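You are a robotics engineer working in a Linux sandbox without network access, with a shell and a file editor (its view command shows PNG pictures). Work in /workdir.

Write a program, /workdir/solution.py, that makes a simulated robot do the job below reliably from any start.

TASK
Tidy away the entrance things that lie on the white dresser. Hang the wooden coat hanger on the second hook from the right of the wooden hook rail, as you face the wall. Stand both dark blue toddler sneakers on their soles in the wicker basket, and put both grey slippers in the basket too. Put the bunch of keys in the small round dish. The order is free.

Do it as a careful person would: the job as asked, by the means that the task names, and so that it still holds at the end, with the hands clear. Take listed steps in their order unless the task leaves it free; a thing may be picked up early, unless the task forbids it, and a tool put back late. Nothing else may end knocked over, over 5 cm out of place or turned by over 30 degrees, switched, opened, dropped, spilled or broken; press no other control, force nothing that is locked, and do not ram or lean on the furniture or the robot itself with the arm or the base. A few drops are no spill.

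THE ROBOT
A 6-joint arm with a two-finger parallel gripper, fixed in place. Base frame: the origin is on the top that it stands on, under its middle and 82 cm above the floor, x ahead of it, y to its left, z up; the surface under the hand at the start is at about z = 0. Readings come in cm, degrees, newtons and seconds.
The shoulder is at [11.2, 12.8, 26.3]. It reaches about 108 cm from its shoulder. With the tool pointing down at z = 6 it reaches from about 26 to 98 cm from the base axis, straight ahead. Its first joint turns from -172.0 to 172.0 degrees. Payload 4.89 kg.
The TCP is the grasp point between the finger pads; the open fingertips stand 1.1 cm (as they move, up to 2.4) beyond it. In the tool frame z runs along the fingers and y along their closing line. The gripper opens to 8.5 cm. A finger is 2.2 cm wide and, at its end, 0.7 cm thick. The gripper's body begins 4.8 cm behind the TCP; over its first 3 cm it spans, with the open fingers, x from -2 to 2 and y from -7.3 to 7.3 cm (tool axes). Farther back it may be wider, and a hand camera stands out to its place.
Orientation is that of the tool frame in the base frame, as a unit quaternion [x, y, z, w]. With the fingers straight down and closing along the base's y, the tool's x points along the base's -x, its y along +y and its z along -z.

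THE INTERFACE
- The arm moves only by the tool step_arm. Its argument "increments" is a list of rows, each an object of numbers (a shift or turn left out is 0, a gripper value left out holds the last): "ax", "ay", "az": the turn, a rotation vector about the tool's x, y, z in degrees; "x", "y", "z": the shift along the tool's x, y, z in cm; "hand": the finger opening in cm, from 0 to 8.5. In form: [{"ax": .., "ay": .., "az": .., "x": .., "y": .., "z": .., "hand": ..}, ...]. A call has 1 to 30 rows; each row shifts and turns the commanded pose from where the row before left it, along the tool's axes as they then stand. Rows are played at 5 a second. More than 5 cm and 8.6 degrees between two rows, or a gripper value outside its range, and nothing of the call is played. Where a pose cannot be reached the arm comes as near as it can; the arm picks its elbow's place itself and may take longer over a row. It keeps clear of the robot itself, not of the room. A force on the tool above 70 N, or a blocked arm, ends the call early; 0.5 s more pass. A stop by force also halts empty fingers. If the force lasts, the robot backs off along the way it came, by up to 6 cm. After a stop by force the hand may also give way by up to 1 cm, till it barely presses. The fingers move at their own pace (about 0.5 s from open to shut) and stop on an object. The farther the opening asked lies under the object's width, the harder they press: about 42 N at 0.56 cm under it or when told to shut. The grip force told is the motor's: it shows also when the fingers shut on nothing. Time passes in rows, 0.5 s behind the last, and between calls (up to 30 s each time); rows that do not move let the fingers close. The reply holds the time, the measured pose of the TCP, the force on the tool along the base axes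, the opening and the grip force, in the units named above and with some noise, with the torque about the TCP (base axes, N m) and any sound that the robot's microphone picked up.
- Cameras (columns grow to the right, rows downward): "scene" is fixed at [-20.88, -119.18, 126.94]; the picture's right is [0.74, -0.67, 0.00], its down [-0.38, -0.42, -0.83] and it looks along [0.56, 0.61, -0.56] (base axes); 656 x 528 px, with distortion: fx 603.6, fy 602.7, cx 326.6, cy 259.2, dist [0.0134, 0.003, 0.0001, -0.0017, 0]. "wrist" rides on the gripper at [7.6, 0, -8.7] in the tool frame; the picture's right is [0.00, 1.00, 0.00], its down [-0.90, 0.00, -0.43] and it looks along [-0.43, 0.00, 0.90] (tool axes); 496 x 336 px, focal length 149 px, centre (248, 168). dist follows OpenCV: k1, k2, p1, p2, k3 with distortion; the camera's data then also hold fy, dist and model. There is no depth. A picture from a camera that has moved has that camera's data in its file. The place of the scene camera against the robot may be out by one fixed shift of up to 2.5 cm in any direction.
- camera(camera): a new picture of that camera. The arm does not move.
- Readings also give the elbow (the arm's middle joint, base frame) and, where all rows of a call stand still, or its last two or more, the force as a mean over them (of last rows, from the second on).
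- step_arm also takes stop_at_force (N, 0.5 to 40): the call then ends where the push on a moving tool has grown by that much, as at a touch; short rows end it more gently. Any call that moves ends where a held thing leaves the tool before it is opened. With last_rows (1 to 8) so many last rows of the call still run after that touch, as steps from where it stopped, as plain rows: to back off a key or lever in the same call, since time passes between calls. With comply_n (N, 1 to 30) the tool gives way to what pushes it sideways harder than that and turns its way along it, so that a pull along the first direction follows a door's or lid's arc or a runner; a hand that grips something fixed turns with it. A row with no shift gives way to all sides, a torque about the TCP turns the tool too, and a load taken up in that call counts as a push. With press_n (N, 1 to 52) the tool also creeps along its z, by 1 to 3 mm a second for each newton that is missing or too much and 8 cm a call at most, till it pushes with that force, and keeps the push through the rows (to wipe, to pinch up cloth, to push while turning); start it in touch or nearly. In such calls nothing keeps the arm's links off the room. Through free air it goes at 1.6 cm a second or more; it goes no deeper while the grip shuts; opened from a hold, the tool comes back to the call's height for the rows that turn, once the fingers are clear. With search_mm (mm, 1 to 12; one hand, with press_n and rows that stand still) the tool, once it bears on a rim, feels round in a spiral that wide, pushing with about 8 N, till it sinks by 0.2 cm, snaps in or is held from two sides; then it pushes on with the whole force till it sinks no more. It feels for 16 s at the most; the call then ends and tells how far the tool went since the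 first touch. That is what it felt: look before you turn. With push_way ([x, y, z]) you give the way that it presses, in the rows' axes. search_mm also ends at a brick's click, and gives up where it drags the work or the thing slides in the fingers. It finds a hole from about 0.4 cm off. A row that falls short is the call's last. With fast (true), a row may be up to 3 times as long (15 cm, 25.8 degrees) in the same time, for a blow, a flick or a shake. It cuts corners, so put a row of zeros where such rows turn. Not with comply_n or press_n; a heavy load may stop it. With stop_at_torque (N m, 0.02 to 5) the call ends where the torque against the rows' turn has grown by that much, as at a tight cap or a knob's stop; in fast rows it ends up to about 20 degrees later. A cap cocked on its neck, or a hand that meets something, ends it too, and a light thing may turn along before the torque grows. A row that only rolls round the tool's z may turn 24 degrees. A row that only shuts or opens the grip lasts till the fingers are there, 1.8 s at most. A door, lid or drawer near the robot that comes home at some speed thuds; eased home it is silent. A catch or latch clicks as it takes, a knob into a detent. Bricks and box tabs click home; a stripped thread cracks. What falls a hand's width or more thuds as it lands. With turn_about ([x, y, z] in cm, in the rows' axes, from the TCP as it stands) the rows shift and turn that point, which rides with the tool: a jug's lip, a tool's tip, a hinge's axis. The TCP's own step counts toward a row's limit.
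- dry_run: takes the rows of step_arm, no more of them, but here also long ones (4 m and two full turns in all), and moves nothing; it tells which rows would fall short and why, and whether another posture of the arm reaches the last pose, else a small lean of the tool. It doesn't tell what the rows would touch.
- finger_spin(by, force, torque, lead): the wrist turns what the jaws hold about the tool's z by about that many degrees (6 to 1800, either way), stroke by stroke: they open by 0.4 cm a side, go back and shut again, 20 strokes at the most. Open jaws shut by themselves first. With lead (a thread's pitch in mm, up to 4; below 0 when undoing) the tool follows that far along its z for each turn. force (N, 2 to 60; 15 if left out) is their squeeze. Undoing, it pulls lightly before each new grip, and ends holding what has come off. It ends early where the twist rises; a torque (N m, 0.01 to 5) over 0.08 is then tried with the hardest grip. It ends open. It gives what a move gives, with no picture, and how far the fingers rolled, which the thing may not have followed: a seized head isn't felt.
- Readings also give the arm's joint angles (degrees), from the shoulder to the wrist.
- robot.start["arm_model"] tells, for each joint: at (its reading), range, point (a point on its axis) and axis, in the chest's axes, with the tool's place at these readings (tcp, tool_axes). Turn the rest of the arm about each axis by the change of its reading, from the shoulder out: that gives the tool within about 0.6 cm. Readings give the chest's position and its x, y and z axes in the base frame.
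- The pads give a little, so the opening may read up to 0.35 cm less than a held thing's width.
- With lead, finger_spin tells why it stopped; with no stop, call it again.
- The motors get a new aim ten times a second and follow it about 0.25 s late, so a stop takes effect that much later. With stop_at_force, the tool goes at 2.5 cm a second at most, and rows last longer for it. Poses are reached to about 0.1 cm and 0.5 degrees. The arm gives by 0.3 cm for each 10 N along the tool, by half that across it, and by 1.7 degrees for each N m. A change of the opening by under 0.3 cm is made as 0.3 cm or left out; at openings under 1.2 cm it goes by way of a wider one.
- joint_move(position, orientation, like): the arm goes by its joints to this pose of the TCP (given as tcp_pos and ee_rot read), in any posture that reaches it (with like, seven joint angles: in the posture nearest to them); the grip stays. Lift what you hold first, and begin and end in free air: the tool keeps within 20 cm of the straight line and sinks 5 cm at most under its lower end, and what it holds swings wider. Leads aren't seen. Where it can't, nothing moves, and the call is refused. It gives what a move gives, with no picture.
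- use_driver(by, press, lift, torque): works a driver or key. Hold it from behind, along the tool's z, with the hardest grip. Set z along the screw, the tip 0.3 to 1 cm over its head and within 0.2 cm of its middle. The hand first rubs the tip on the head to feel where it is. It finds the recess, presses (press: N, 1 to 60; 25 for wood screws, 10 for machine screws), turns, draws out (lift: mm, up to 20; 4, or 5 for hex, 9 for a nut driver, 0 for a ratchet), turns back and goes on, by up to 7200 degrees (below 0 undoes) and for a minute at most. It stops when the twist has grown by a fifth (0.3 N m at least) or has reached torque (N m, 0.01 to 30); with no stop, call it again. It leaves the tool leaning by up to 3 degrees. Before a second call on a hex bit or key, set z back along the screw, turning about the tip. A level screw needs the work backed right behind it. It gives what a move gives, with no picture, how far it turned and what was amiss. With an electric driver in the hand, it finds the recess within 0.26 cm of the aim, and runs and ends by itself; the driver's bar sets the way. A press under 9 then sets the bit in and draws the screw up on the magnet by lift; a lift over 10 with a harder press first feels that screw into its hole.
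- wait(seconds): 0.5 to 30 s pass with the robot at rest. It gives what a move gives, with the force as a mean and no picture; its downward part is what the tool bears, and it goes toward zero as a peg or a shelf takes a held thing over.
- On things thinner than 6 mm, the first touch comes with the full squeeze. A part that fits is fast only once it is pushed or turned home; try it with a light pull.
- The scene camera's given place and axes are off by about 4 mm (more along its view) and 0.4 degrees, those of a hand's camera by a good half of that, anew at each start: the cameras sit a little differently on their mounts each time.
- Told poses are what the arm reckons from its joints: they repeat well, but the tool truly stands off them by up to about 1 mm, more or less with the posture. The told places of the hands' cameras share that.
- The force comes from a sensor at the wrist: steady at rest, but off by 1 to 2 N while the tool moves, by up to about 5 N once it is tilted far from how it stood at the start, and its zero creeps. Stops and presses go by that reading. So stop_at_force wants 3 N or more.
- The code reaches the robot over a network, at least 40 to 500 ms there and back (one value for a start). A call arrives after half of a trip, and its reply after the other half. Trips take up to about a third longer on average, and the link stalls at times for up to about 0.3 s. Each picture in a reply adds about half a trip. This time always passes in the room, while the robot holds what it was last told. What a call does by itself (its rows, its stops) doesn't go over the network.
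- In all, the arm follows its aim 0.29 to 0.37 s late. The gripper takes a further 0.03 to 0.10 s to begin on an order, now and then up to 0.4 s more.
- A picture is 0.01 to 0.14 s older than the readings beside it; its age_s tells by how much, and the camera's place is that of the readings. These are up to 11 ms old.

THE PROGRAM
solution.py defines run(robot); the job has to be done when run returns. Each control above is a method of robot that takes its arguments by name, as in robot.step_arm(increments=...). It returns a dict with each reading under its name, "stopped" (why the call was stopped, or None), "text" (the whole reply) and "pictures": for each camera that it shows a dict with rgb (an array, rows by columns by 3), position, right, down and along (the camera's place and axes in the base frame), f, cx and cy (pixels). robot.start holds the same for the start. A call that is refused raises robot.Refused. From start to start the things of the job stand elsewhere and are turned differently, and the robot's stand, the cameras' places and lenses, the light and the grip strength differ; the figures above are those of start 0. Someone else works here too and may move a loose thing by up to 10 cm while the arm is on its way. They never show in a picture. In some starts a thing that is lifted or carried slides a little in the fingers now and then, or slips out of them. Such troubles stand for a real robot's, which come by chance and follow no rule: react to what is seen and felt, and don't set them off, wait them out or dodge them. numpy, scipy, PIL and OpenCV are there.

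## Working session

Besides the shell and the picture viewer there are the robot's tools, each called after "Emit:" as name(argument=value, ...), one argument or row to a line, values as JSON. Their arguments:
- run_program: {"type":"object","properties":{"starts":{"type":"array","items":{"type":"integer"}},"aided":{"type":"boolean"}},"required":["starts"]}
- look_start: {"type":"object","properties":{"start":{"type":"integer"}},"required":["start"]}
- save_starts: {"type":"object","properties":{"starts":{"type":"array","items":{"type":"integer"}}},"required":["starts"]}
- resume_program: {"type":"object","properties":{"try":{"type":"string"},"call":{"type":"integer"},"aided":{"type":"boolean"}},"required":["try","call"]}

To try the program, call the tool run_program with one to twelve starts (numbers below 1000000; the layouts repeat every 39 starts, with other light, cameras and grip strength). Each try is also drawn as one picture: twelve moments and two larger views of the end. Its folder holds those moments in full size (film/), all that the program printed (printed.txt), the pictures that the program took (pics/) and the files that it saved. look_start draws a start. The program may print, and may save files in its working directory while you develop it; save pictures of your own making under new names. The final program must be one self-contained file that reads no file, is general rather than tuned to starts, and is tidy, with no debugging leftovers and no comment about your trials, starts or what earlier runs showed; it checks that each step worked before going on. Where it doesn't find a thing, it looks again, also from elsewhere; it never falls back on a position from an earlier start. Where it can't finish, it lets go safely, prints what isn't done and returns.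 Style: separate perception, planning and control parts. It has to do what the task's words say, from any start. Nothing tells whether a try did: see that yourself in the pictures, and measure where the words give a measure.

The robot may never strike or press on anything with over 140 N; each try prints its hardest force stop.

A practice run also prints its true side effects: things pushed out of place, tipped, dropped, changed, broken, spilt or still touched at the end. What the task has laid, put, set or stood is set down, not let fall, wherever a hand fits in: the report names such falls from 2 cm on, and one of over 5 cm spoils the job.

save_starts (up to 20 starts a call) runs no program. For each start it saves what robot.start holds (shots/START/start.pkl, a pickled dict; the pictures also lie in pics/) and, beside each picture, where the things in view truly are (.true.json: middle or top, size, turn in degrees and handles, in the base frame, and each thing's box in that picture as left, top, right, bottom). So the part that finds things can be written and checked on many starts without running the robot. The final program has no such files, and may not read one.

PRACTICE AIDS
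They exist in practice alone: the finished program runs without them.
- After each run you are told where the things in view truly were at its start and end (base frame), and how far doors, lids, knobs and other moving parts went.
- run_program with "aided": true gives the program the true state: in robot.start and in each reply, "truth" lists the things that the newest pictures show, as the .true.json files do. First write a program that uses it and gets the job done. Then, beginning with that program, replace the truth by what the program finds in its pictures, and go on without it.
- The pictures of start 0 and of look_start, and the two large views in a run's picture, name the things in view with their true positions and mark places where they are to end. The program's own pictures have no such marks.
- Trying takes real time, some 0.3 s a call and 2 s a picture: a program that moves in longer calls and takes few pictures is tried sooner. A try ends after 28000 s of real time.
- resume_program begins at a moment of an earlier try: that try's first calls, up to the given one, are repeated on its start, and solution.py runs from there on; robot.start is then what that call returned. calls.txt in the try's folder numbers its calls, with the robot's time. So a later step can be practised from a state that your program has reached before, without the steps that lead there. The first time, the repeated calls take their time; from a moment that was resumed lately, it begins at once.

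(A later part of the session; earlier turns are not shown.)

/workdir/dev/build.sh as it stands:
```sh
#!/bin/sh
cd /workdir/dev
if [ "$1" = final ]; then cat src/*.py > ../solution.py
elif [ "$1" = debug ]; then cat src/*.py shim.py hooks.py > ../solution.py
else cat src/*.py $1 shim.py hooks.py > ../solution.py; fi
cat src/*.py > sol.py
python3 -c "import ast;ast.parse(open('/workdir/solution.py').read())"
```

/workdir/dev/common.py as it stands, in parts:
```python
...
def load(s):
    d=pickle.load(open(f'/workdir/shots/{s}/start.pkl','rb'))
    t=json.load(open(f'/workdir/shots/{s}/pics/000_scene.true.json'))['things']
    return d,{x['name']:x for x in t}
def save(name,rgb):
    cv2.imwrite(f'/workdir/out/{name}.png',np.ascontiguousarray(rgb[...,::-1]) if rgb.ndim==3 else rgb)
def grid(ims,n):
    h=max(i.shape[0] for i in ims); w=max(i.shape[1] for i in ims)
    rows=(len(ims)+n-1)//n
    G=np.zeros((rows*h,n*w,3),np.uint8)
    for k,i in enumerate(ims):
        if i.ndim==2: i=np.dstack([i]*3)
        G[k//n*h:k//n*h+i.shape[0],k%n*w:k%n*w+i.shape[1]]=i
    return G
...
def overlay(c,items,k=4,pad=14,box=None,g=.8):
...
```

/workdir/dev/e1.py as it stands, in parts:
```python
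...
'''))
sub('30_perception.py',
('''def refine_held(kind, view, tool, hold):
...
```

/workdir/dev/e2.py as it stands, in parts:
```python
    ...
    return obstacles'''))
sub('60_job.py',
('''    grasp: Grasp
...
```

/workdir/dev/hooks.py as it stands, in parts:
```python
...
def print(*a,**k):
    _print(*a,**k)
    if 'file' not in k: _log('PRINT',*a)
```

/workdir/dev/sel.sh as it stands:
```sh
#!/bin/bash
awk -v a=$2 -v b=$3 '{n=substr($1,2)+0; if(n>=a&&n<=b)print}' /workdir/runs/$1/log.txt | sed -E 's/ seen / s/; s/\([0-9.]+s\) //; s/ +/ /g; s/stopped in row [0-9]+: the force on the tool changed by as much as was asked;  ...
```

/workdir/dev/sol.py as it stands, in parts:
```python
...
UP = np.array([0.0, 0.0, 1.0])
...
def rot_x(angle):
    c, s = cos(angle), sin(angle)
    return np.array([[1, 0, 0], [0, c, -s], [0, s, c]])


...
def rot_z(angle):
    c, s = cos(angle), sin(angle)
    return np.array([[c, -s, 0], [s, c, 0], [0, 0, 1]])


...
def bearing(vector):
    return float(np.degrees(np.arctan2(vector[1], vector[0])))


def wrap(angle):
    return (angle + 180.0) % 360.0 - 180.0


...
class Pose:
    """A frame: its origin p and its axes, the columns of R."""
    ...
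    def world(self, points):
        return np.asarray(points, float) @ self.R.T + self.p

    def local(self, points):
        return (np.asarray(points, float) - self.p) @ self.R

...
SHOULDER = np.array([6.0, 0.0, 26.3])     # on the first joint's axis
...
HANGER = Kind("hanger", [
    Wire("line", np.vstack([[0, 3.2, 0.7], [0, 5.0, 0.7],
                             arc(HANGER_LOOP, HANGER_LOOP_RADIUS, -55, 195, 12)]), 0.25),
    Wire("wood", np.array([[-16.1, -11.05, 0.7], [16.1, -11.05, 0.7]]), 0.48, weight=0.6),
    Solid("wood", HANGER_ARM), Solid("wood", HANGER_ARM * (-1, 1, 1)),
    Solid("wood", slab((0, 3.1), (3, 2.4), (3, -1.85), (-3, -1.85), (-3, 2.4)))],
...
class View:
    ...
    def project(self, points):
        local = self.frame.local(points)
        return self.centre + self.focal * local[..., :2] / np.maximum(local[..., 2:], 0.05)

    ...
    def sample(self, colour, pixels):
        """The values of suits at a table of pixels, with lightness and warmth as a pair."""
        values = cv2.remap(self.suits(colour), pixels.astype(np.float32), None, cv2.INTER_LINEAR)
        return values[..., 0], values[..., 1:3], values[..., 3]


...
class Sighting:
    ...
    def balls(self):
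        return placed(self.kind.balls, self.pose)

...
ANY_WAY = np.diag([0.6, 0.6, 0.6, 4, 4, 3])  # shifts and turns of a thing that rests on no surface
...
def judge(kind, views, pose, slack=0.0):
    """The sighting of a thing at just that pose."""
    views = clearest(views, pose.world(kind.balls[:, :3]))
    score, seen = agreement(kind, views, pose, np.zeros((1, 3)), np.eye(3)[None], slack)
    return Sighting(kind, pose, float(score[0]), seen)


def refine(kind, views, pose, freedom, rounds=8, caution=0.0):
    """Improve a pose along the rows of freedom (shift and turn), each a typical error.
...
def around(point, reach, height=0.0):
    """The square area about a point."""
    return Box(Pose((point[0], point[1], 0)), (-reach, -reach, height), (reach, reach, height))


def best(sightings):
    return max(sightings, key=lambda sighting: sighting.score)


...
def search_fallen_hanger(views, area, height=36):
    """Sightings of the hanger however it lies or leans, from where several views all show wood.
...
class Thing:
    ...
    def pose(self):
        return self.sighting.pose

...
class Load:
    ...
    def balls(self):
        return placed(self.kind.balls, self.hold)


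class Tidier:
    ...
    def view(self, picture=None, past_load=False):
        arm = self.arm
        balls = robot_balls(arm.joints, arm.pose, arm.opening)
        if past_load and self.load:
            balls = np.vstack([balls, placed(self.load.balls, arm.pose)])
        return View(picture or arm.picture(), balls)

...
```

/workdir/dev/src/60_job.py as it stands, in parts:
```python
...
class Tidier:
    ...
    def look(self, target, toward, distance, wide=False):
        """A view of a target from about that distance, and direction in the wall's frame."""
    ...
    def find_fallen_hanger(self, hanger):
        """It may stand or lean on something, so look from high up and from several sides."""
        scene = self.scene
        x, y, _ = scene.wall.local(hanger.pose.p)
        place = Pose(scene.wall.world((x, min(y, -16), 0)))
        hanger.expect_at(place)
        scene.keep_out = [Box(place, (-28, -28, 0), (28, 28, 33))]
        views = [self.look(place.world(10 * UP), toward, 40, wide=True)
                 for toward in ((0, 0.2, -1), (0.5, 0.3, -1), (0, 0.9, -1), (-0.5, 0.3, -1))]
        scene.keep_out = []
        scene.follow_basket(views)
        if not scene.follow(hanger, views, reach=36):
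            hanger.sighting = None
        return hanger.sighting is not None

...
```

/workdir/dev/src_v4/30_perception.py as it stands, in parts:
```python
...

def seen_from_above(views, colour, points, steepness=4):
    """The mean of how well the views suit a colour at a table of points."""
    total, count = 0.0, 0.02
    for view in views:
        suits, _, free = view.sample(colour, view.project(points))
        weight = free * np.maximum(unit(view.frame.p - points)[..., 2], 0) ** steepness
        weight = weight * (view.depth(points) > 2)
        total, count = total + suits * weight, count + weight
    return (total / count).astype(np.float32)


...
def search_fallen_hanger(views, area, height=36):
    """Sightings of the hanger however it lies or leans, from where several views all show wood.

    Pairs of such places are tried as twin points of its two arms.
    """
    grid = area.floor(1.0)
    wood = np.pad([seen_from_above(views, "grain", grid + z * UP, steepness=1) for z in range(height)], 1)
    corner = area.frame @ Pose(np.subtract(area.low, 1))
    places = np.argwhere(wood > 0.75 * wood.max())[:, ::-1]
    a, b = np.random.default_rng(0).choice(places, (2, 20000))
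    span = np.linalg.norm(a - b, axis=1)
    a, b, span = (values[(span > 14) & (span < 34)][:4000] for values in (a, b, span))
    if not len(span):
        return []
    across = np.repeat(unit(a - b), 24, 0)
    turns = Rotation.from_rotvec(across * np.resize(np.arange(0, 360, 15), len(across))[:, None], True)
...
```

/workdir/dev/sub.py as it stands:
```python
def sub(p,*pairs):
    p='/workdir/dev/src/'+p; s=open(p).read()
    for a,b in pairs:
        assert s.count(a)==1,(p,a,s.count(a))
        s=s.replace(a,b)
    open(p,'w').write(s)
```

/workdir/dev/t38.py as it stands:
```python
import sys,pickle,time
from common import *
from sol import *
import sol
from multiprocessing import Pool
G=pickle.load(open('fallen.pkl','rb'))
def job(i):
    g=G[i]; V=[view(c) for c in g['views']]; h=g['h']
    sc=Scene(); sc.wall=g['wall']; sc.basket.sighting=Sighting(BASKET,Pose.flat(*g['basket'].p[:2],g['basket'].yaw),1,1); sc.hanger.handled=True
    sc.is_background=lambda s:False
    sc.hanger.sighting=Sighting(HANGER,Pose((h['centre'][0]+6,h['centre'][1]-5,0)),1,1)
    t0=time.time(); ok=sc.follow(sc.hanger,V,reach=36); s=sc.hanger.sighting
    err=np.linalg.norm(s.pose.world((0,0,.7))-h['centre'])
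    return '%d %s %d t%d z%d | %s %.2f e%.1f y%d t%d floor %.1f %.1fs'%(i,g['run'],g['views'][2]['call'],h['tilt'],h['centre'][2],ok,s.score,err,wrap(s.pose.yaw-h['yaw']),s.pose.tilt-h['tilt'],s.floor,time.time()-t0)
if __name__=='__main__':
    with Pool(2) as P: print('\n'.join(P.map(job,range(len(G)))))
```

View /workdir/out/a.png

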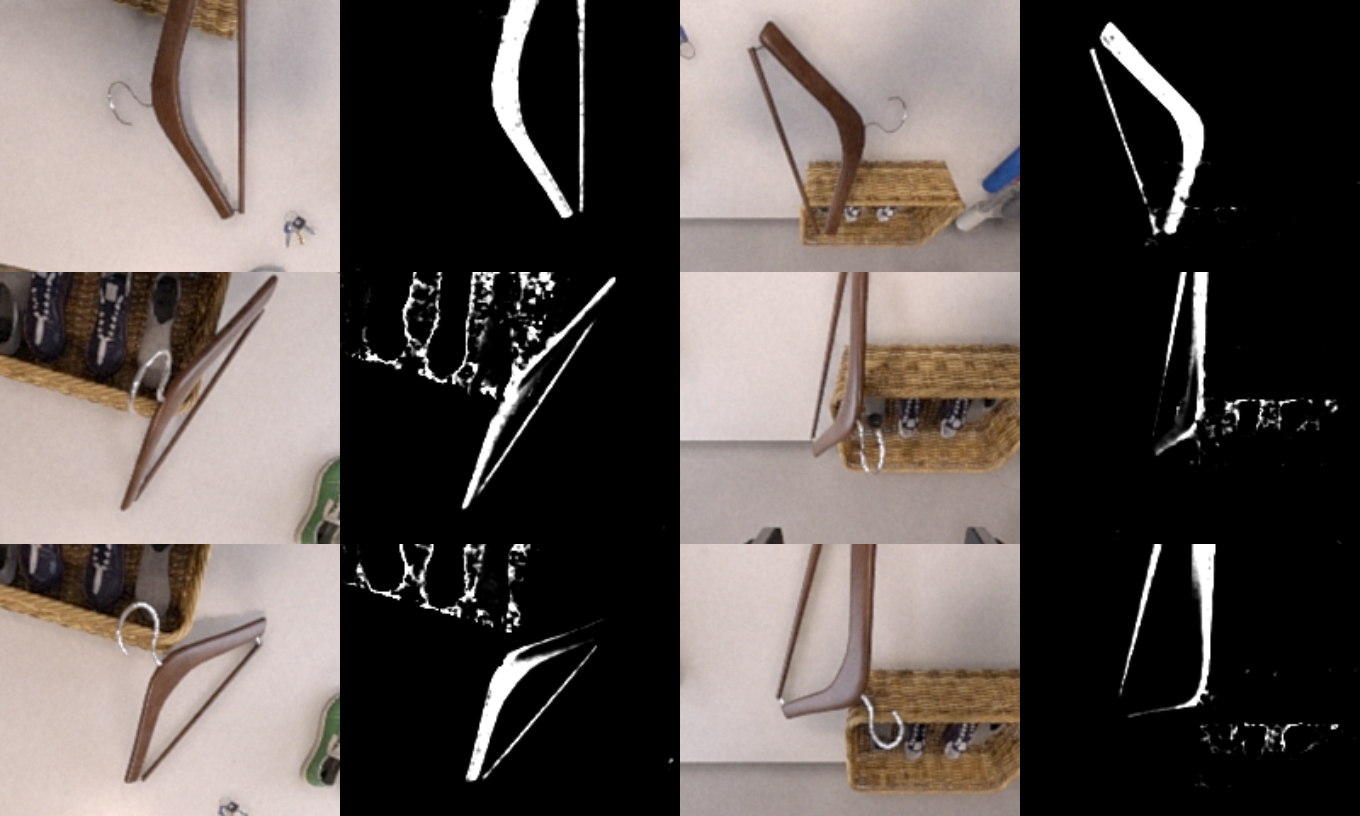

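```bash
cd /workdir/dev; python3 - <<'E'
from sub import sub
sub('30_perception.py',('''def seen_from_above(views, colour, points, steepness=4):
    """The mean of how well the views suit a colour at a table of points."""
    total, count = 0.0, 0.02
''','''def seen_from_above(views, colour, points, steepness=4, doubt=0.02):
    """The mean of how well the views suit a colour at a table of points.

    Steep views count most, and doubt counts as a view that says no.
    """
    total, count = 0.0, doubt
'''),
('''    wood = np.pad([seen_from_above(views, "grain", grid + z * UP, steepness=1) for z in range(height)], 1)
''','''    wood = np.pad([seen_from_above(views, "grain", grid + z * UP, steepness=0, doubt=1.0)
                   for z in range(height)], 1)
'''))
E
./build.sh debug; python3 t38.py
```

```text
0 023_start10 124 t18 z12 | True 0.52 e0.6 y0 t1 floor 5.5 7.0s
1 023_start10 159 t40 z5 | False 1.00 e9.3 y-66 t-40 floor 0.0 6.0s
2 023_start10 202 t73 z15 | False 1.00 e16.3 y-26 t-73 floor 0.0 7.0s
3 023_start10 252 t46 z8 | True 0.39 e5.2 y-154 t43 floor -1.1 6.3s
4 023_start17 125 t0 z0 | True 0.56 e0.8 y0 t0 floor 0.0 7.5s
5 023_start17 163 t50 z9 | True 0.44 e1.0 y0 t-4 floor 0.9 5.6s
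6 023_start17 199 t35 z14 | True 0.49 e0.4 y179 t110 floor 3.5 6.1s
7 023_start17 255 t0 z13 | True 0.54 e0.3 y0 t3 floor 12.7 7.1s
8 023_start17 288 t165 z2 | True 0.52 e0.1 y0 t0 floor -0.1 7.2s
9 023_start21 137 t0 z0 | True 0.52 e0.2 y0 t0 floor 0.0 5.9s
10 023_start21 175 t0 z0 | True 0.52 e0.3 y0 t0 floor 0.0 5.4s
11 023_start21 210 t0 z0 | True 0.53 e0.2 y0 t0 floor 0.0 4.6s
12 023_start21 245 t0 z0 | True 0.53 e0.3 y0 t0 floor 0.0 5.4s
13 023_start21 280 t0 z0 | True 0.53 e0.3 y0 t0 floor 0.0 7.0s
14 023_start6 126 t2 z0 | True 0.44 e0.7 y0 t-1 floor 0.0 5.4s
15 023_start6 179 t0 z0 | True 0.49 e0.2 y0 t0 floor 0.0 5.7s
```

```bash
cd /workdir/dev; cat > t39.py <<'E'
import pickle
from common import *
from sol import *
import sol
G=pickle.load(open('fallen.pkl','rb')); ims=[]
for i in (1,2,3):
    g=G[i]; V=[view(c) for c in g['views']]; h=g['h']
    C=[]
    for a in range(0,360,10):
      for dy in range(-40,41,10):
        R=rot_z(a)@rot_x(h['tilt'])@rot_z(-a)@rot_z(h['yaw']+dy)
        if abs(wrap(bearing(R[:,0])-h['yaw']))<8: C.append(judge(HANGER,V,Pose(h['centre']-R@(0,0,.7),R),1.0))
    b=best(C); b=refine(HANGER,V,b.pose,ANY_WAY,14)
    print(i,'true fit %.2f seen %.2f e %.1f'%(b.score,b.seen,np.linalg.norm(b.pose.world((0,0,.7))-h['centre'])),[round(float(v.sample('any',v.project(b.balls[:,:3])[None])[2].mean()),2) for v in V])
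    o=sol.refine; L=[]
    def spy(k,v,p,*a,**kw):
        r=o(k,v,p,*a,**kw); d=lambda q:cdist(q.world(HANGER.balls[:25,:3]),b.balls[:25,:3]).min(1).max(); L.append('%.0f>%.0f %.2f'%(d(p),d(r.pose),r.score)); return r
    sol.refine=spy; sol.search_fallen_hanger(V,around(np.add(h['centre'],(6,-5,0)),36)); sol.refine=o; print(L)
    for k in range(4): ims.append(overlay(g['views'][k],[(HANGER,b.pose,(0,255,0))],k=340,box=(0,0,496,336)))
save('a',grid(ims,4))
E
python3 t39.py
```

```text
1 true fit 0.55 seen 1.00 e 1.1 [0.81, 0.81, 1.0, 1.0]
['15>16 0.50', '15>16 0.50', '17>20 0.50', '17>18 0.49', '16>15 0.46', '16>16 0.48', '17>16 0.52', '17>16 0.51', '21>21 0.53', '21>21 0.53']
2 true fit 0.43 seen 1.00 e 1.3 [1.0, 0.97, 1.0, 1.0]
['9>11 0.42', '9>10 0.42', '11>12 0.45', '11>12 0.45', '8>8 0.48', '8>8 0.47', '8>8 0.42', '8>7 0.41', '9>9 0.53', '9>11 0.53']
3 true fit 0.41 seen 1.00 e 1.6 [1.0, 1.0, 0.87, 0.94]
['18>18 0.43', '18>16 0.43', '12>11 0.48', '12>12 0.48', '16>18 0.43', '16>19 0.44', '8>8 0.40', '8>9 0.41', '18>16 0.41', '18>18 0.41']
```

View /workdir/out/a.png

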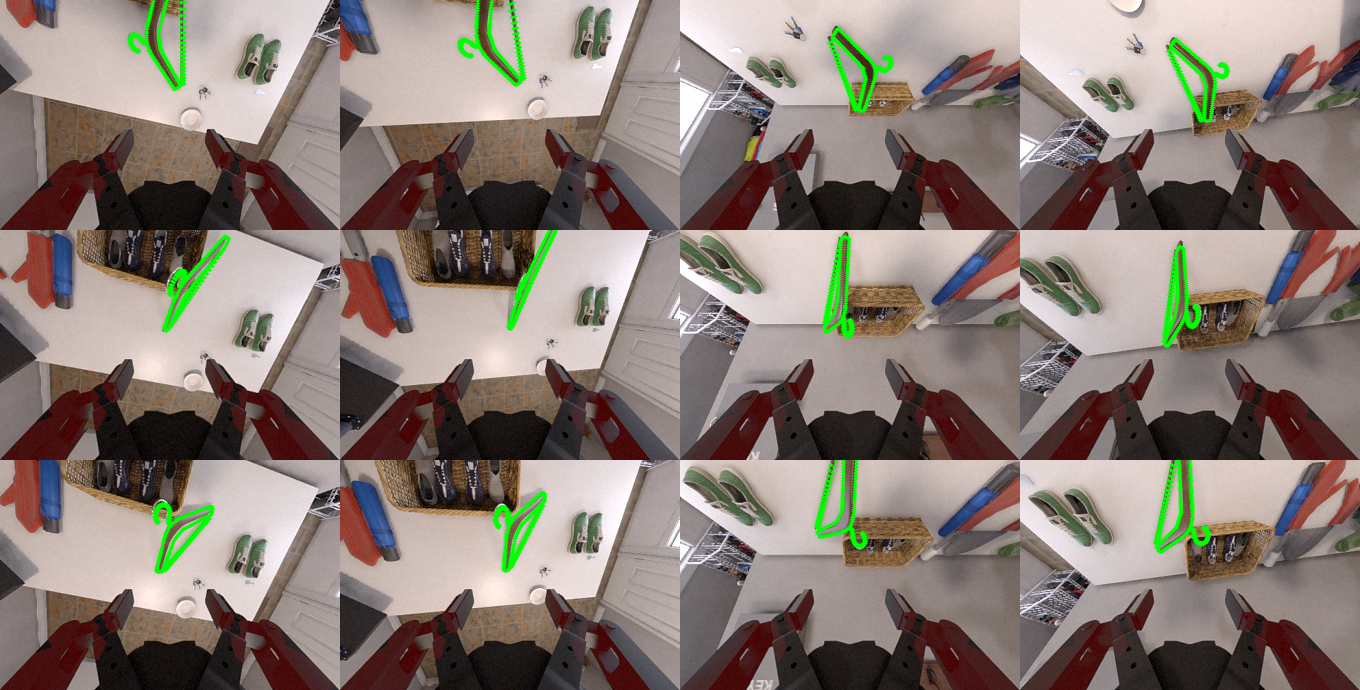

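```bash
cd /workdir/dev; python3 - <<'E'
from sub import sub
sub('60_job.py',("""        views = [self.look(place.world(10 * UP), toward, 40, wide=True)
                 for toward in ((0, 0.2, -1), (0.5, 0.3, -1), (0, 0.9, -1), (-0.5, 0.3, -1))]
""","""        away = np.sign(x - scene.wall.local(SHOULDER)[0])
        views = [self.look(place.world(10 * UP), (away * across, ahead, -1), 40, wide=True)
                 for across, ahead in ((0, 0.1), (1.1, 0.1), (0.9, 1.1), (-0.3, 0.9))]
"""))
E
./build.sh debug
```

```text
(no output)
```

Emit:
run_program(
  starts=[21,17,5,16,22,23,24,25],
  aided=true,
)

```text
start 21: the program ran to its end; ended at 348 s after 165 calls; force stops 0; side effects: none; picture: runs/025_start21/film.png
truly, at the start (base frame, cm): wooden hanger middle [98.1, -26.4, 0.7], turned -45.0 degrees; fourth hook rail hook top [83.7, 0.3, 66.8], turned -45.0 degrees; right toddler sneaker middle [39.5, -7.6, 3.6], turned -88.0 degrees; basket top [68.6, -4.9, 0.8], turned -45.0 degrees; left toddler sneaker middle [30.0, -25.0, 3.6], turned -138.0 degrees; left kids slipper middle [38.4, -37.3, 2.3], turned -102.0 degrees; right kids slipper middle [56.6, -25.3, 2.2], turned -21.0 degrees; bunch of keys middle [82.9, -40.8, 0.3], turned 110.0 degrees; key dish top [72.6, -73.1, 0.8], turned -101.0 degrees
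truly, at the end (base frame, cm): wooden hanger middle [84.5, 1.1, 55.3], turned -43.0 degrees; fourth hook rail hook top [83.7, 0.3, 66.8], turned -45.0 degrees; right toddler sneaker middle [66.3, -2.2, 4.4], turned -138.0 degrees; basket top [68.6, -4.9, 0.8], turned -45.0 degrees; left toddler sneaker middle [71.1, -7.2, 4.4], turned -134.0 degrees; left kids slipper middle [76.9, -12.8, 3.1], turned -133.0 degrees; right kids slipper middle [59.8, 3.1, 3.0], turned 48.0 degrees; bunch of keys middle [72.7, -73.6, 1.4], turned -159.0 degrees; key dish top [72.5, -73.1, 0.8], turned -102.0 degrees; hat basket middle [68.6, -4.9, 6.5], turned -45.0 degrees; folding umbrella middle [36.3, 5.5, 2.6], turned 45.0 degrees; wallet middle [60.4, 20.9, 0.9], turned -35.0 degrees
truly, parts that move: key cabinet door turns from 0 (shut) to 105 (open) degrees: 0 at the start, 0 to 0 on the way, 0 at the end; top right hall dresser drawer slides from 0 (shut) to 633 (open) mm: 0 at the start, 0 to 0 on the way, 0 at the end; middle right hall dresser drawer slides from 0 (shut) to 633 (open) mm: 0 at the start, 0 to 0 on the way, 0 at the end
Everything is tidied away.

start 17: the program ran to its end; ended at 512 s after 244 calls; force stops 0; side effects: none; picture: runs/025_start17/film.png
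truly, at the start (base frame, cm): wooden hanger middle [97.5, 52.6, 0.7], turned 6.0 degrees; fourth hook rail hook top [64.0, 59.4, 66.8], turned 0.0 degrees; right toddler sneaker middle [37.0, 2.3, 3.6], turned 69.0 degrees; basket top [57.0, 45.0, 0.8], turned 0.0 degrees; left toddler sneaker middle [54.9, 4.5, 3.6], turned 87.0 degrees; left kids slipper middle [77.5, 24.7, 2.3], turned 16.0 degrees; right kids slipper middle [74.3, 3.3, 2.2], turned 101.0 degrees; bunch of keys middle [111.0, 9.8, 0.3], turned -50.0 degrees; key dish top [100.3, -5.4, 0.8], turned 87.0 degrees
truly, at the end (base frame, cm): wooden hanger middle [64.1, 60.3, 55.3], turned -3.0 degrees; fourth hook rail hook top [64.0, 59.4, 66.8], turned 0.0 degrees; right toddler sneaker middle [60.5, 44.7, 4.4], turned 92.0 degrees; basket top [57.0, 45.0, 0.8], turned 0.0 degrees; left toddler sneaker middle [53.4, 45.1, 4.4], turned 85.0 degrees; left kids slipper middle [45.7, 44.7, 3.1], turned 89.0 degrees; right kids slipper middle [67.5, 45.3, 3.0], turned 89.0 degrees; bunch of keys middle [100.4, -5.4, 1.4], turned -60.0 degrees; key dish top [100.3, -5.4, 0.8], turned 87.0 degrees; hat basket middle [57.0, 45.0, 6.5], turned 0.0 degrees; folding umbrella middle [26.8, 29.5, 2.6], turned 90.0 degrees; wallet middle [33.0, 57.5, 0.9], turned 10.0 degrees
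truly, parts that move: key cabinet door turns from 0 (shut) to 105 (open) degrees: 0 at the start, 0 to 0 on the way, 0 at the end; top right hall dresser drawer slides from 0 (shut) to 633 (open) mm: 0 at the start, 0 to 0 on the way, 0 at the end; key cabinet lock turns from 0 (shut) to 90 (open) degrees: 0 at the start, 0 to 0 on the way, 0 at the end; middle right hall dresser drawer slides from 0 (shut) to 633 (open) mm: 0 at the start, 0 to 0 on the way, 0 at the end
Trouble: the hanger has sagged in the fingers.
Everything is tidied away.

start 5: the program ran to its end; ended at 425 s after 203 calls; force stops 0; side effects: none; picture: runs/025_start5/film.png
truly, at the start (base frame, cm): wooden hanger middle [98.1, -26.4, 0.7], turned -45.0 degrees; fourth hook rail hook top [83.7, 0.3, 66.8], turned -45.0 degrees; right toddler sneaker middle [29.7, -26.7, 3.6], turned -14.0 degrees; basket top [68.6, -4.9, 0.8], turned -45.0 degrees; left toddler sneaker middle [53.2, -21.4, 3.6], turned -167.0 degrees; left kids slipper middle [80.2, -32.9, 2.3], turned -42.0 degrees; right kids slipper middle [54.5, -53.0, 2.2], turned 106.0 degrees; bunch of keys middle [64.6, -37.4, 0.3], turned 115.0 degrees; key dish top [81.7, -67.2, 0.8], turned -127.0 degrees
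truly, at the end (base frame, cm): wooden hanger middle [84.5, 1.0, 55.3], turned -46.0 degrees; fourth hook rail hook top [83.7, 0.3, 66.8], turned -45.0 degrees; right toddler sneaker middle [65.7, -2.5, 4.4], turned 46.0 degrees; basket top [68.6, -4.9, 0.8], turned -45.0 degrees; left toddler sneaker middle [71.2, -7.5, 4.4], turned -134.0 degrees; left kids slipper middle [60.7, 2.8, 3.1], turned 43.0 degrees; right kids slipper middle [76.1, -13.5, 3.0], turned 46.0 degrees; bunch of keys middle [81.9, -67.6, 1.3], turned -158.0 degrees; key dish top [81.7, -67.1, 0.8], turned -130.0 degrees; hat basket middle [68.6, -4.9, 6.5], turned -45.0 degrees; folding umbrella middle [36.3, 5.5, 2.6], turned 45.0 degrees; wallet middle [60.4, 20.9, 0.9], turned -35.0 degrees
truly, parts that move: key cabinet door turns from 0 (shut) to 105 (open) degrees: 0 at the start, 0 to 0 on the way, 0 at the end; top right hall dresser drawer slides from 0 (shut) to 633 (open) mm: 0 at the start, 0 to 0 on the way, 0 at the end; middle right hall dresser drawer slides from 0 (shut) to 633 (open) mm: 0 at the start, 0 to 0 on the way, 0 at the end
Trouble: the sneaker slipped out of the fingers.
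Trouble: the keys slipped out of the fingers.
Everything is tidied away.

start 16: the program ran to its end; ended at 504 s after 231 calls; force stops 0; side effects: none; picture: runs/025_start16/film.png
truly, at the start (base frame, cm): wooden hanger middle [105.2, -33.5, 0.7], turned -45.0 degrees; fourth hook rail hook top [90.8, -6.8, 66.8], turned -45.0 degrees; right toddler sneaker middle [45.3, -15.0, 3.6], turned 40.0 degrees; basket top [75.7, -12.0, 0.8], turned -45.0 degrees; left toddler sneaker middle [38.5, -33.9, 3.6], turned 90.0 degrees; left kids slipper middle [66.2, -30.6, 2.3], turned 121.0 degrees; right kids slipper middle [84.2, -50.3, 2.2], turned -114.0 degrees; bunch of keys middle [76.7, -66.9, 0.3], turned 91.0 degrees; key dish top [63.4, -55.9, 0.8], turned 129.0 degrees
truly, at the end (base frame, cm): wooden hanger middle [91.6, -6.1, 55.3], turned -48.0 degrees; fourth hook rail hook top [90.8, -6.8, 66.8], turned -45.0 degrees; right toddler sneaker middle [71.2, -8.6, 4.4], turned 42.0 degrees; basket top [74.9, -11.4, 0.8], turned -46.0 degrees; left toddler sneaker middle [77.3, -14.9, 4.4], turned 46.0 degrees; left kids slipper middle [82.6, -19.6, 3.1], turned 41.0 degrees; right kids slipper middle [66.1, -3.4, 3.0], turned -134.0 degrees; bunch of keys middle [63.0, -55.8, 1.4], turned 80.0 degrees; key dish top [63.4, -55.9, 0.8], turned 129.0 degrees; hat basket middle [74.9, -11.4, 6.5], turned -46.0 degrees; folding umbrella middle [43.3, -1.6, 2.6], turned 45.0 degrees; wallet middle [67.5, 13.8, 0.9], turned -35.0 degrees
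truly, parts that move: key cabinet door turns from 0 (shut) to 105 (open) degrees: 0 at the start, 0 to 0 on the way, 0 at the end
Trouble: the sneaker slipped out of the fingers.
Trouble: the sneaker slipped out of the fingers.
Trouble: the sneaker slipped out of the fingers.
Everything is tidied away.

start 22: the program ran to its end; ended at 483 s after 266 calls; force stops 0; side effects: none; picture: runs/025_start22/film.png
truly, at the start (base frame, cm): wooden hanger middle [101.6, -30.0, 0.7], turned -45.0 degrees; fourth hook rail hook top [87.3, -3.2, 66.8], turned -45.0 degrees; right toddler sneaker middle [39.3, -14.0, 3.6], turned -159.0 degrees; basket top [72.1, -8.5, 0.8], turned -45.0 degrees; left toddler sneaker middle [46.7, -26.7, 3.6], turned 39.0 degrees; left kids slipper middle [55.2, -40.0, 2.3], turned -119.0 degrees; right kids slipper middle [60.1, -53.5, 2.2], turned 21.0 degrees; bunch of keys middle [88.1, -46.3, 0.3], turned -29.0 degrees; key dish top [76.2, -75.1, 0.8], turned -102.0 degrees
truly, at the end (base frame, cm): wooden hanger middle [88.0, -2.6, 55.3], turned -47.0 degrees; fourth hook rail hook top [87.3, -3.2, 66.8], turned -45.0 degrees; right toddler sneaker middle [69.3, -6.0, 4.4], turned -134.0 degrees; basket top [72.1, -8.5, 0.8], turned -45.0 degrees; left toddler sneaker middle [74.7, -11.3, 4.4], turned 42.0 degrees; left kids slipper middle [63.9, -0.3, 3.1], turned -137.0 degrees; right kids slipper middle [79.7, -16.5, 3.0], turned 47.0 degrees; bunch of keys middle [76.1, -76.9, 1.4], turned -127.0 degrees; key dish top [75.6, -76.5, 0.8], turned -111.0 degrees; hat basket middle [72.1, -8.5, 6.5], turned -45.0 degrees; folding umbrella middle [39.8, 1.9, 2.6], turned 45.0 degrees; wallet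 middle [64.0, 17.3, 0.9], turned -35.0 degrees
truly, parts that move: key cabinet door turns from 0 (shut) to 105 (open) degrees: 0 at the start, 0 to 0 on the way, 0 at the end
Trouble: the keys slipped out of the fingers.
Trouble: the keys slipped out of the fingers.
Everything is tidied away.

start 23: the program ran to its end; ended at 362 s after 177 calls; force stops 0; side effects: none; picture: runs/025_start23/film.png
truly, at the start (base frame, cm): wooden hanger middle [101.6, -30.0, 0.7], turned -45.0 degrees; fourth hook rail hook top [87.3, -3.2, 66.8], turned -45.0 degrees; right toddler sneaker middle [31.3, -18.0, 3.6], turned 116.0 degrees; basket top [72.1, -8.5, 0.8], turned -45.0 degrees; left toddler sneaker middle [41.8, -28.7, 3.6], turned -145.0 degrees; left kids slipper middle [65.8, -33.5, 2.3], turned 93.0 degrees; right kids slipper middle [53.8, -54.4, 2.2], turned 53.0 degrees; bunch of keys middle [82.3, -71.4, 0.3], turned 47.0 degrees; key dish top [60.5, -66.5, 0.8], turned -107.0 degrees
truly, at the end (base frame, cm): wooden hanger middle [88.1, -2.5, 55.3], turned -44.0 degrees; fourth hook rail hook top [87.3, -3.2, 66.8], turned -45.0 degrees; right toddler sneaker middle [69.2, -5.9, 4.4], turned 47.0 degrees; basket top [72.1, -8.5, 0.8], turned -45.0 degrees; left toddler sneaker middle [74.8, -11.8, 4.4], turned -134.0 degrees; left kids slipper middle [64.9, -0.8, 3.1], turned 43.0 degrees; right kids slipper middle [79.3, -16.6, 3.0], turned 46.0 degrees; bunch of keys middle [60.1, -66.3, 1.4], turned 47.0 degrees; key dish top [60.5, -66.5, 0.8], turned -107.0 degrees; hat basket middle [72.1, -8.5, 6.5], turned -45.0 degrees; folding umbrella middle [39.8, 1.9, 2.6], turned 45.0 degrees; wallet middle [64.0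, 17.3, 0.9], turned -35.0 degrees
truly, parts that move: key cabinet door turns from 0 (shut) to 105 (open) degrees: 0 at the start, 0 to 0 on the way, 0 at the end; top right hall dresser drawer slides from 0 (shut) to 633 (open) mm: 0 at the start, 0 to 0 on the way, 0 at the end; middle right hall dresser drawer slides from 0 (shut) to 633 (open) mm: 0 at the start, 0 to 0 on the way, 0 at the end
Everything is tidied away.

start 24: the program ran to its end; ended at 339 s after 174 calls; force stops 0; side effects: none; picture: runs/025_start24/film.png
truly, at the start (base frame, cm): wooden hanger middle [105.2, -33.5, 0.7], turned -45.0 degrees; fourth hook rail hook top [90.8, -6.8, 66.8], turned -45.0 degrees; right toddler sneaker middle [32.0, -27.9, 3.6], turned 166.0 degrees; basket top [75.7, -12.0, 0.8], turned -45.0 degrees; left toddler sneaker middle [62.1, -29.4, 3.6], turned 37.0 degrees; left kids slipper middle [50.9, -43.2, 2.3], turned -45.0 degrees; right kids slipper middle [75.3, -38.7, 2.2], turned -50.0 degrees; bunch of keys middle [88.3, -51.1, 0.3], turned -55.0 degrees; key dish top [66.3, -68.5, 0.8], turned 88.0 degrees
truly, at the end (base frame, cm): wooden hanger middle [91.4, -6.3, 55.4], turned -45.0 degrees; fourth hook rail hook top [90.8, -6.8, 66.8], turned -45.0 degrees; right toddler sneaker middle [73.1, -9.4, 4.4], turned -140.0 degrees; basket top [75.7, -12.0, 0.8], turned -45.0 degrees; left toddler sneaker middle [78.8, -14.2, 4.4], turned 41.0 degrees; left kids slipper middle [83.5, -20.1, 3.1], turned 40.0 degrees; right kids slipper middle [65.6, -3.1, 3.0], turned 41.0 degrees; bunch of keys middle [66.2, -68.7, 1.4], turned -91.0 degrees; key dish top [66.2, -68.6, 0.8], turned 88.0 degrees; hat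 basket middle [75.7, -12.0, 6.5], turned -45.0 degrees; folding umbrella middle [43.3, -1.6, 2.6], turned 45.0 degrees; wallet middle [67.5, 13.8, 0.9], turned -35.0 degrees
truly, parts that move: top right hall dresser drawer slides from 0 (shut) to 633 (open) mm: 0 at the start, 0 to 0 on the way, 0 at the end; key cabinet door turns from 0 (shut) to 105 (open) degrees: 0 at the start, 0 to 0 on the way, 0 at the end; middle right hall dresser drawer slides from 0 (shut) to 633 (open) mm: 0 at the start, 0 to 0 on the way, 0 at the end
Trouble: the slipper slipped out of the fingers.
Everything is tidied away.

start 25: the program ran to its end; ended at 410 s after 195 calls; force stops 0; side effects: none; picture: runs/025_start25/film.png
truly, at the start (base frame, cm): wooden hanger middle [105.2, -33.5, 0.7], turned -45.0 degrees; fourth hook rail hook top [90.8, -6.8, 66.8], turned -45.0 degrees; right toddler sneaker middle [27.5, -19.5, 3.6], turned 144.0 degrees; basket top [75.7, -12.0, 0.8], turned -45.0 degrees; left toddler sneaker middle [53.0, -27.8, 3.6], turned -139.0 degrees; left kids slipper middle [50.1, -48.0, 2.3], turned 165.0 degrees; right kids slipper middle [68.5, -49.3, 2.2], turned 132.0 degrees; bunch of keys middle [90.0, -52.9, 0.3], turned 8.0 degrees; key dish top [74.1, -79.0, 0.8], turned 139.0 degrees
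truly, at the end (base frame, cm): wooden hanger middle [91.9, -5.8, 55.3], turned -45.0 degrees; fourth hook rail hook top [90.8, -6.8, 66.8], turned -45.0 degrees; right toddler sneaker middle [72.3, -8.6, 4.4], turned -136.0 degrees; basket top [74.8, -11.3, 0.8], turned -46.0 degrees; left toddler sneaker middle [77.6, -14.5, 4.4], turned -132.0 degrees; left kids slipper middle [67.2, -2.9, 3.1], turned -141.0 degrees; right kids slipper middle [82.5, -19.6, 3.0], turned 48.0 degrees; bunch of keys middle [74.0, -79.2, 1.4], turned -129.0 degrees; key dish top [73.6, -79.0, 0.8], turned 138.0 degrees; hat basket middle [74.8, -11.3, 6.5], turned -46.0 degrees; folding umbrella middle [43.3, -1.6, 2.6], turned 45.0 degrees; wallet middle [67.5, 13.8, 0.9], turned -35.0 degrees; lint roller middle [55.0, 18.3, 2.6], turned 45.0 degrees
truly, parts that move: top right hall dresser drawer slides from 0 (shut) to 633 (open) mm: 0 at the start, 0 to 0 on the way, 0 at the end; middle right hall dresser drawer slides from 0 (shut) to 633 (open) mm: 0 at the start, 0 to 0 on the way, 0 at the end; key cabinet door turns from 0 (shut) to 105 (open) degrees: 0 at the start, 0 to 0 on the way, 0 at the end
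Everything is tidied away.
```

```bash
cd /workdir/dev; python3 summ.py 025_start{21,17,5,16,22,23,24,25} | sed -E 's/ +/ /g; s/straight<move</ /g; s/Trouble: the //g; s/ out of the fingers//g' | cut -c1-900; for s in 21 17 5 16 22 23 24 25; do echo $s; ./sel.sh 025_start$s 0 999 'see_held_h' '^$' 100 | head -3|cut -d' ' -f1,4,9-; done
```

```text
start21 [122]STOP the force on the tool ch aight<move<thread_hanger<hang_hanger[75.9 2. 54.6] [-4.3 3.7 0.3] [ -27 18 0 104 203 35 -128]
start17 [109]hanger has sagged in the fingers.; [111]STOP the force on the tool ch  put_back<recover[89.7 48.8 5.9] [ 0.5 1. -1.1] [ 21 75 0 34 128 84 164]; [162]STOP the force on the tool ch aight<move<thread_hanger<hang_hanger[57.9 54.6 54.4] [ 0.6 3.2 -3.1] [ 19 26 0 92 197 31 -132]
start5 [90]STOP the held thing left the  withdraw<lift[ 54.8 -21.2 14.7] [ 0.6 0.2 -0.2] [-38 19 0 116 135 90 -51]; [90]sneaker slipped.; [138]STOP the force on the tool ch aight<move<thread_hanger<hang_hanger[76. 1.9 54.7] [-0.1 1.5 -2. ] [ -28 19 0 102 204 31 -128]; [161]STOP the held thing left the <carry_keys<put_keys_in_dish<work_on[ 68. -44.1 6. ] [ 0.6 0.5 -0.6] [ -42 50 0 82 141 101 -108]; [161]keys slipped.
start16 [70]STOP the held thing left the along<travel<stow_shoe<work_on[ 56.4 -27.9 20.5] [-0.9 0.3 0.6] [-40 20 0 103 121 96 69]; [70] heard: thud along<travel<stow_shoe<work_on; [70]sneaker slipped.; [83]STOP the held thing left the  withdraw<lift[ 50. -32.1 18.2] [-0.2 0.3 -0.3] [-50 17 0 112 129 90 61]; [83]sneaker slipped.; [97]STOP the held thing left the  withdraw<lift[ 49.6 -33.4 14.6] [-0.3 0.4 -0.4] [-52 21 0 113 134 90 56]; [97]sneaker slipped.; [147]STOP the force on the tool ch aight<move<thread_hanger<hang_hanger[83. -5.4 54. ] [-4.1 -0.7 -3.6] [ -32 38 0 79 217 22 -109]
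start22 [127]STOP the force on the tool ch aight<move<thread_hanger<hang_hanger[79.4 -1.4 54.3] [-3.7 -2.2 2.3] [ -29 26 0 94 205 28 -126]; [165]STOP the held thing left the <carry_keys<put_keys_in_dish<work_on[ 76.8 -68.1 6. ] [ 0.5 -0.8 1.3] [-54 74 0 40 141 83 162]; [165]keys slipped.; [224]STOP the held thing left the <carry_keys<put_keys_in_dish<work_on[ 74.4 -63.6 5.8] [ 0.5 -0.2 1.4] [-53 67 0 53 144 83 166]; [224]keys slipped.
start23 [122]STOP the force on the tool ch aight<move<thread_hanger<hang_hanger[80. -1.4 53.6] [-0.2 1.5 -4. ] [ -29 35 0 87 233 31 -101]
start24 [55]STOP the held thing left the  set_down<stow_shoe[67.4 -6. 14.5] [0.1 0.9 1.6] [-26 32 0 95 112 72 111]; [55]slipper slipped.; [119]STOP the force on the tool ch aight<move<thread_hanger<hang_hanger[82.8 -4.8 54.3] [-0.6 -5.4 -0.4] [ -31 34 0 83 208 24 -118]
start25 [139]STOP the force on the tool ch aight<move<thread_hanger<hang_hanger[83.3 -4.2 54.5] [0.3 4.2 2.9] [ -29 27 0 88 194 32 -131]
21
[107] 0.56 -26.7 15.3] yaw -44 tilt 2 | err [0.2 0. 0.2] 1 tti
[109] 0.56 -26.7 17. ] yaw -44 tilt 3 | err [0.3 0. 0.2] 1 tti
[113] 0.55 -10.8 50. ] yaw -52 tilt 64 | err [ 0.2 -0. 0.1] -7
17
[107] 0.43 10.7] yaw -0 tilt 38 | err [-0.4 -0.1 -0.3] 3 t
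[109] 0.43 24.3] yaw -2 tilt 40 | err [-0.3 0.3 -0.3] 1 tti
[147] 0.51 12.1] yaw 8 tilt 5 | err [-0.2 0.1 -0.4] 1 ttil
5
[123] 0.55 -26.9 15.2] yaw -43 tilt 5 | err [ 0.4 -0.2 0. ] 1 
[125] 0.55 -26.9 17.6] yaw -43 tilt 5 | err [ 0.4 -0.2 -0. ] 1
[129] 0.56 -10.6 50. ] yaw -50 tilt 63 | err [0.4 0.1 0.2] -6 
16
[132] 0.59 12.1] yaw -43 tilt 8 | err [ 0.5 0. -0.7] 0 tt
[134] 0.60 18.4] yaw -42 tilt 14 | err [0.2 0.2 0.4] 1 tti
[138] 0.54 -17. 50.1] yaw -44 tilt 68 | err [0.9 0.4 0.3] 1 tti
22
[111] 0.52 15.5] yaw -43 tilt 3 | err [ 0.2 -0.1 -0.1] 2
[113] 0.53 17.2] yaw -43 tilt 4 | err [ 0. -0.1 -0.1] 2 
[117] 0.54 -14. 50.3] yaw -50 tilt 62 | err [ 0.3 0.2 -0.1] -4
23
[106] 0.57 15.2] yaw -43 tilt 4 | err [ 0. -0.3 -0.2] 1 
[108] 0.56 17.4] yaw -43 tilt 4 | err [ 0.1 -0.3 -0.2] 1
[112] 0.50 -13.1 49.7] yaw -44 tilt 53 | err [ 1.2 0.7 -0.7] 4
24
[104] 0.53 15.4] yaw -44 tilt 9 | err [0.2 0.2 0.1] 2 tt
[106] 0.52 18.9] yaw -44 tilt 4 | err [0.2 0. 0.2] 2 tti
[110] 0.52 -17.2 50.1] yaw -53 tilt 59 | err [0.3 0.2 0.2] -4 
25
[123] 0.49 12.6] yaw -43 tilt 9 | err [ 0.4 0.3 -0.2] 2 t
[125] 0.50 19.1] yaw -43 tilt 4 | err [ 0.1 -0. -0. ] 2 t
[129] 0.53 -17. 50.2] yaw -53 tilt 65 | err [0.4 0.2 0. ] -6 t
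```

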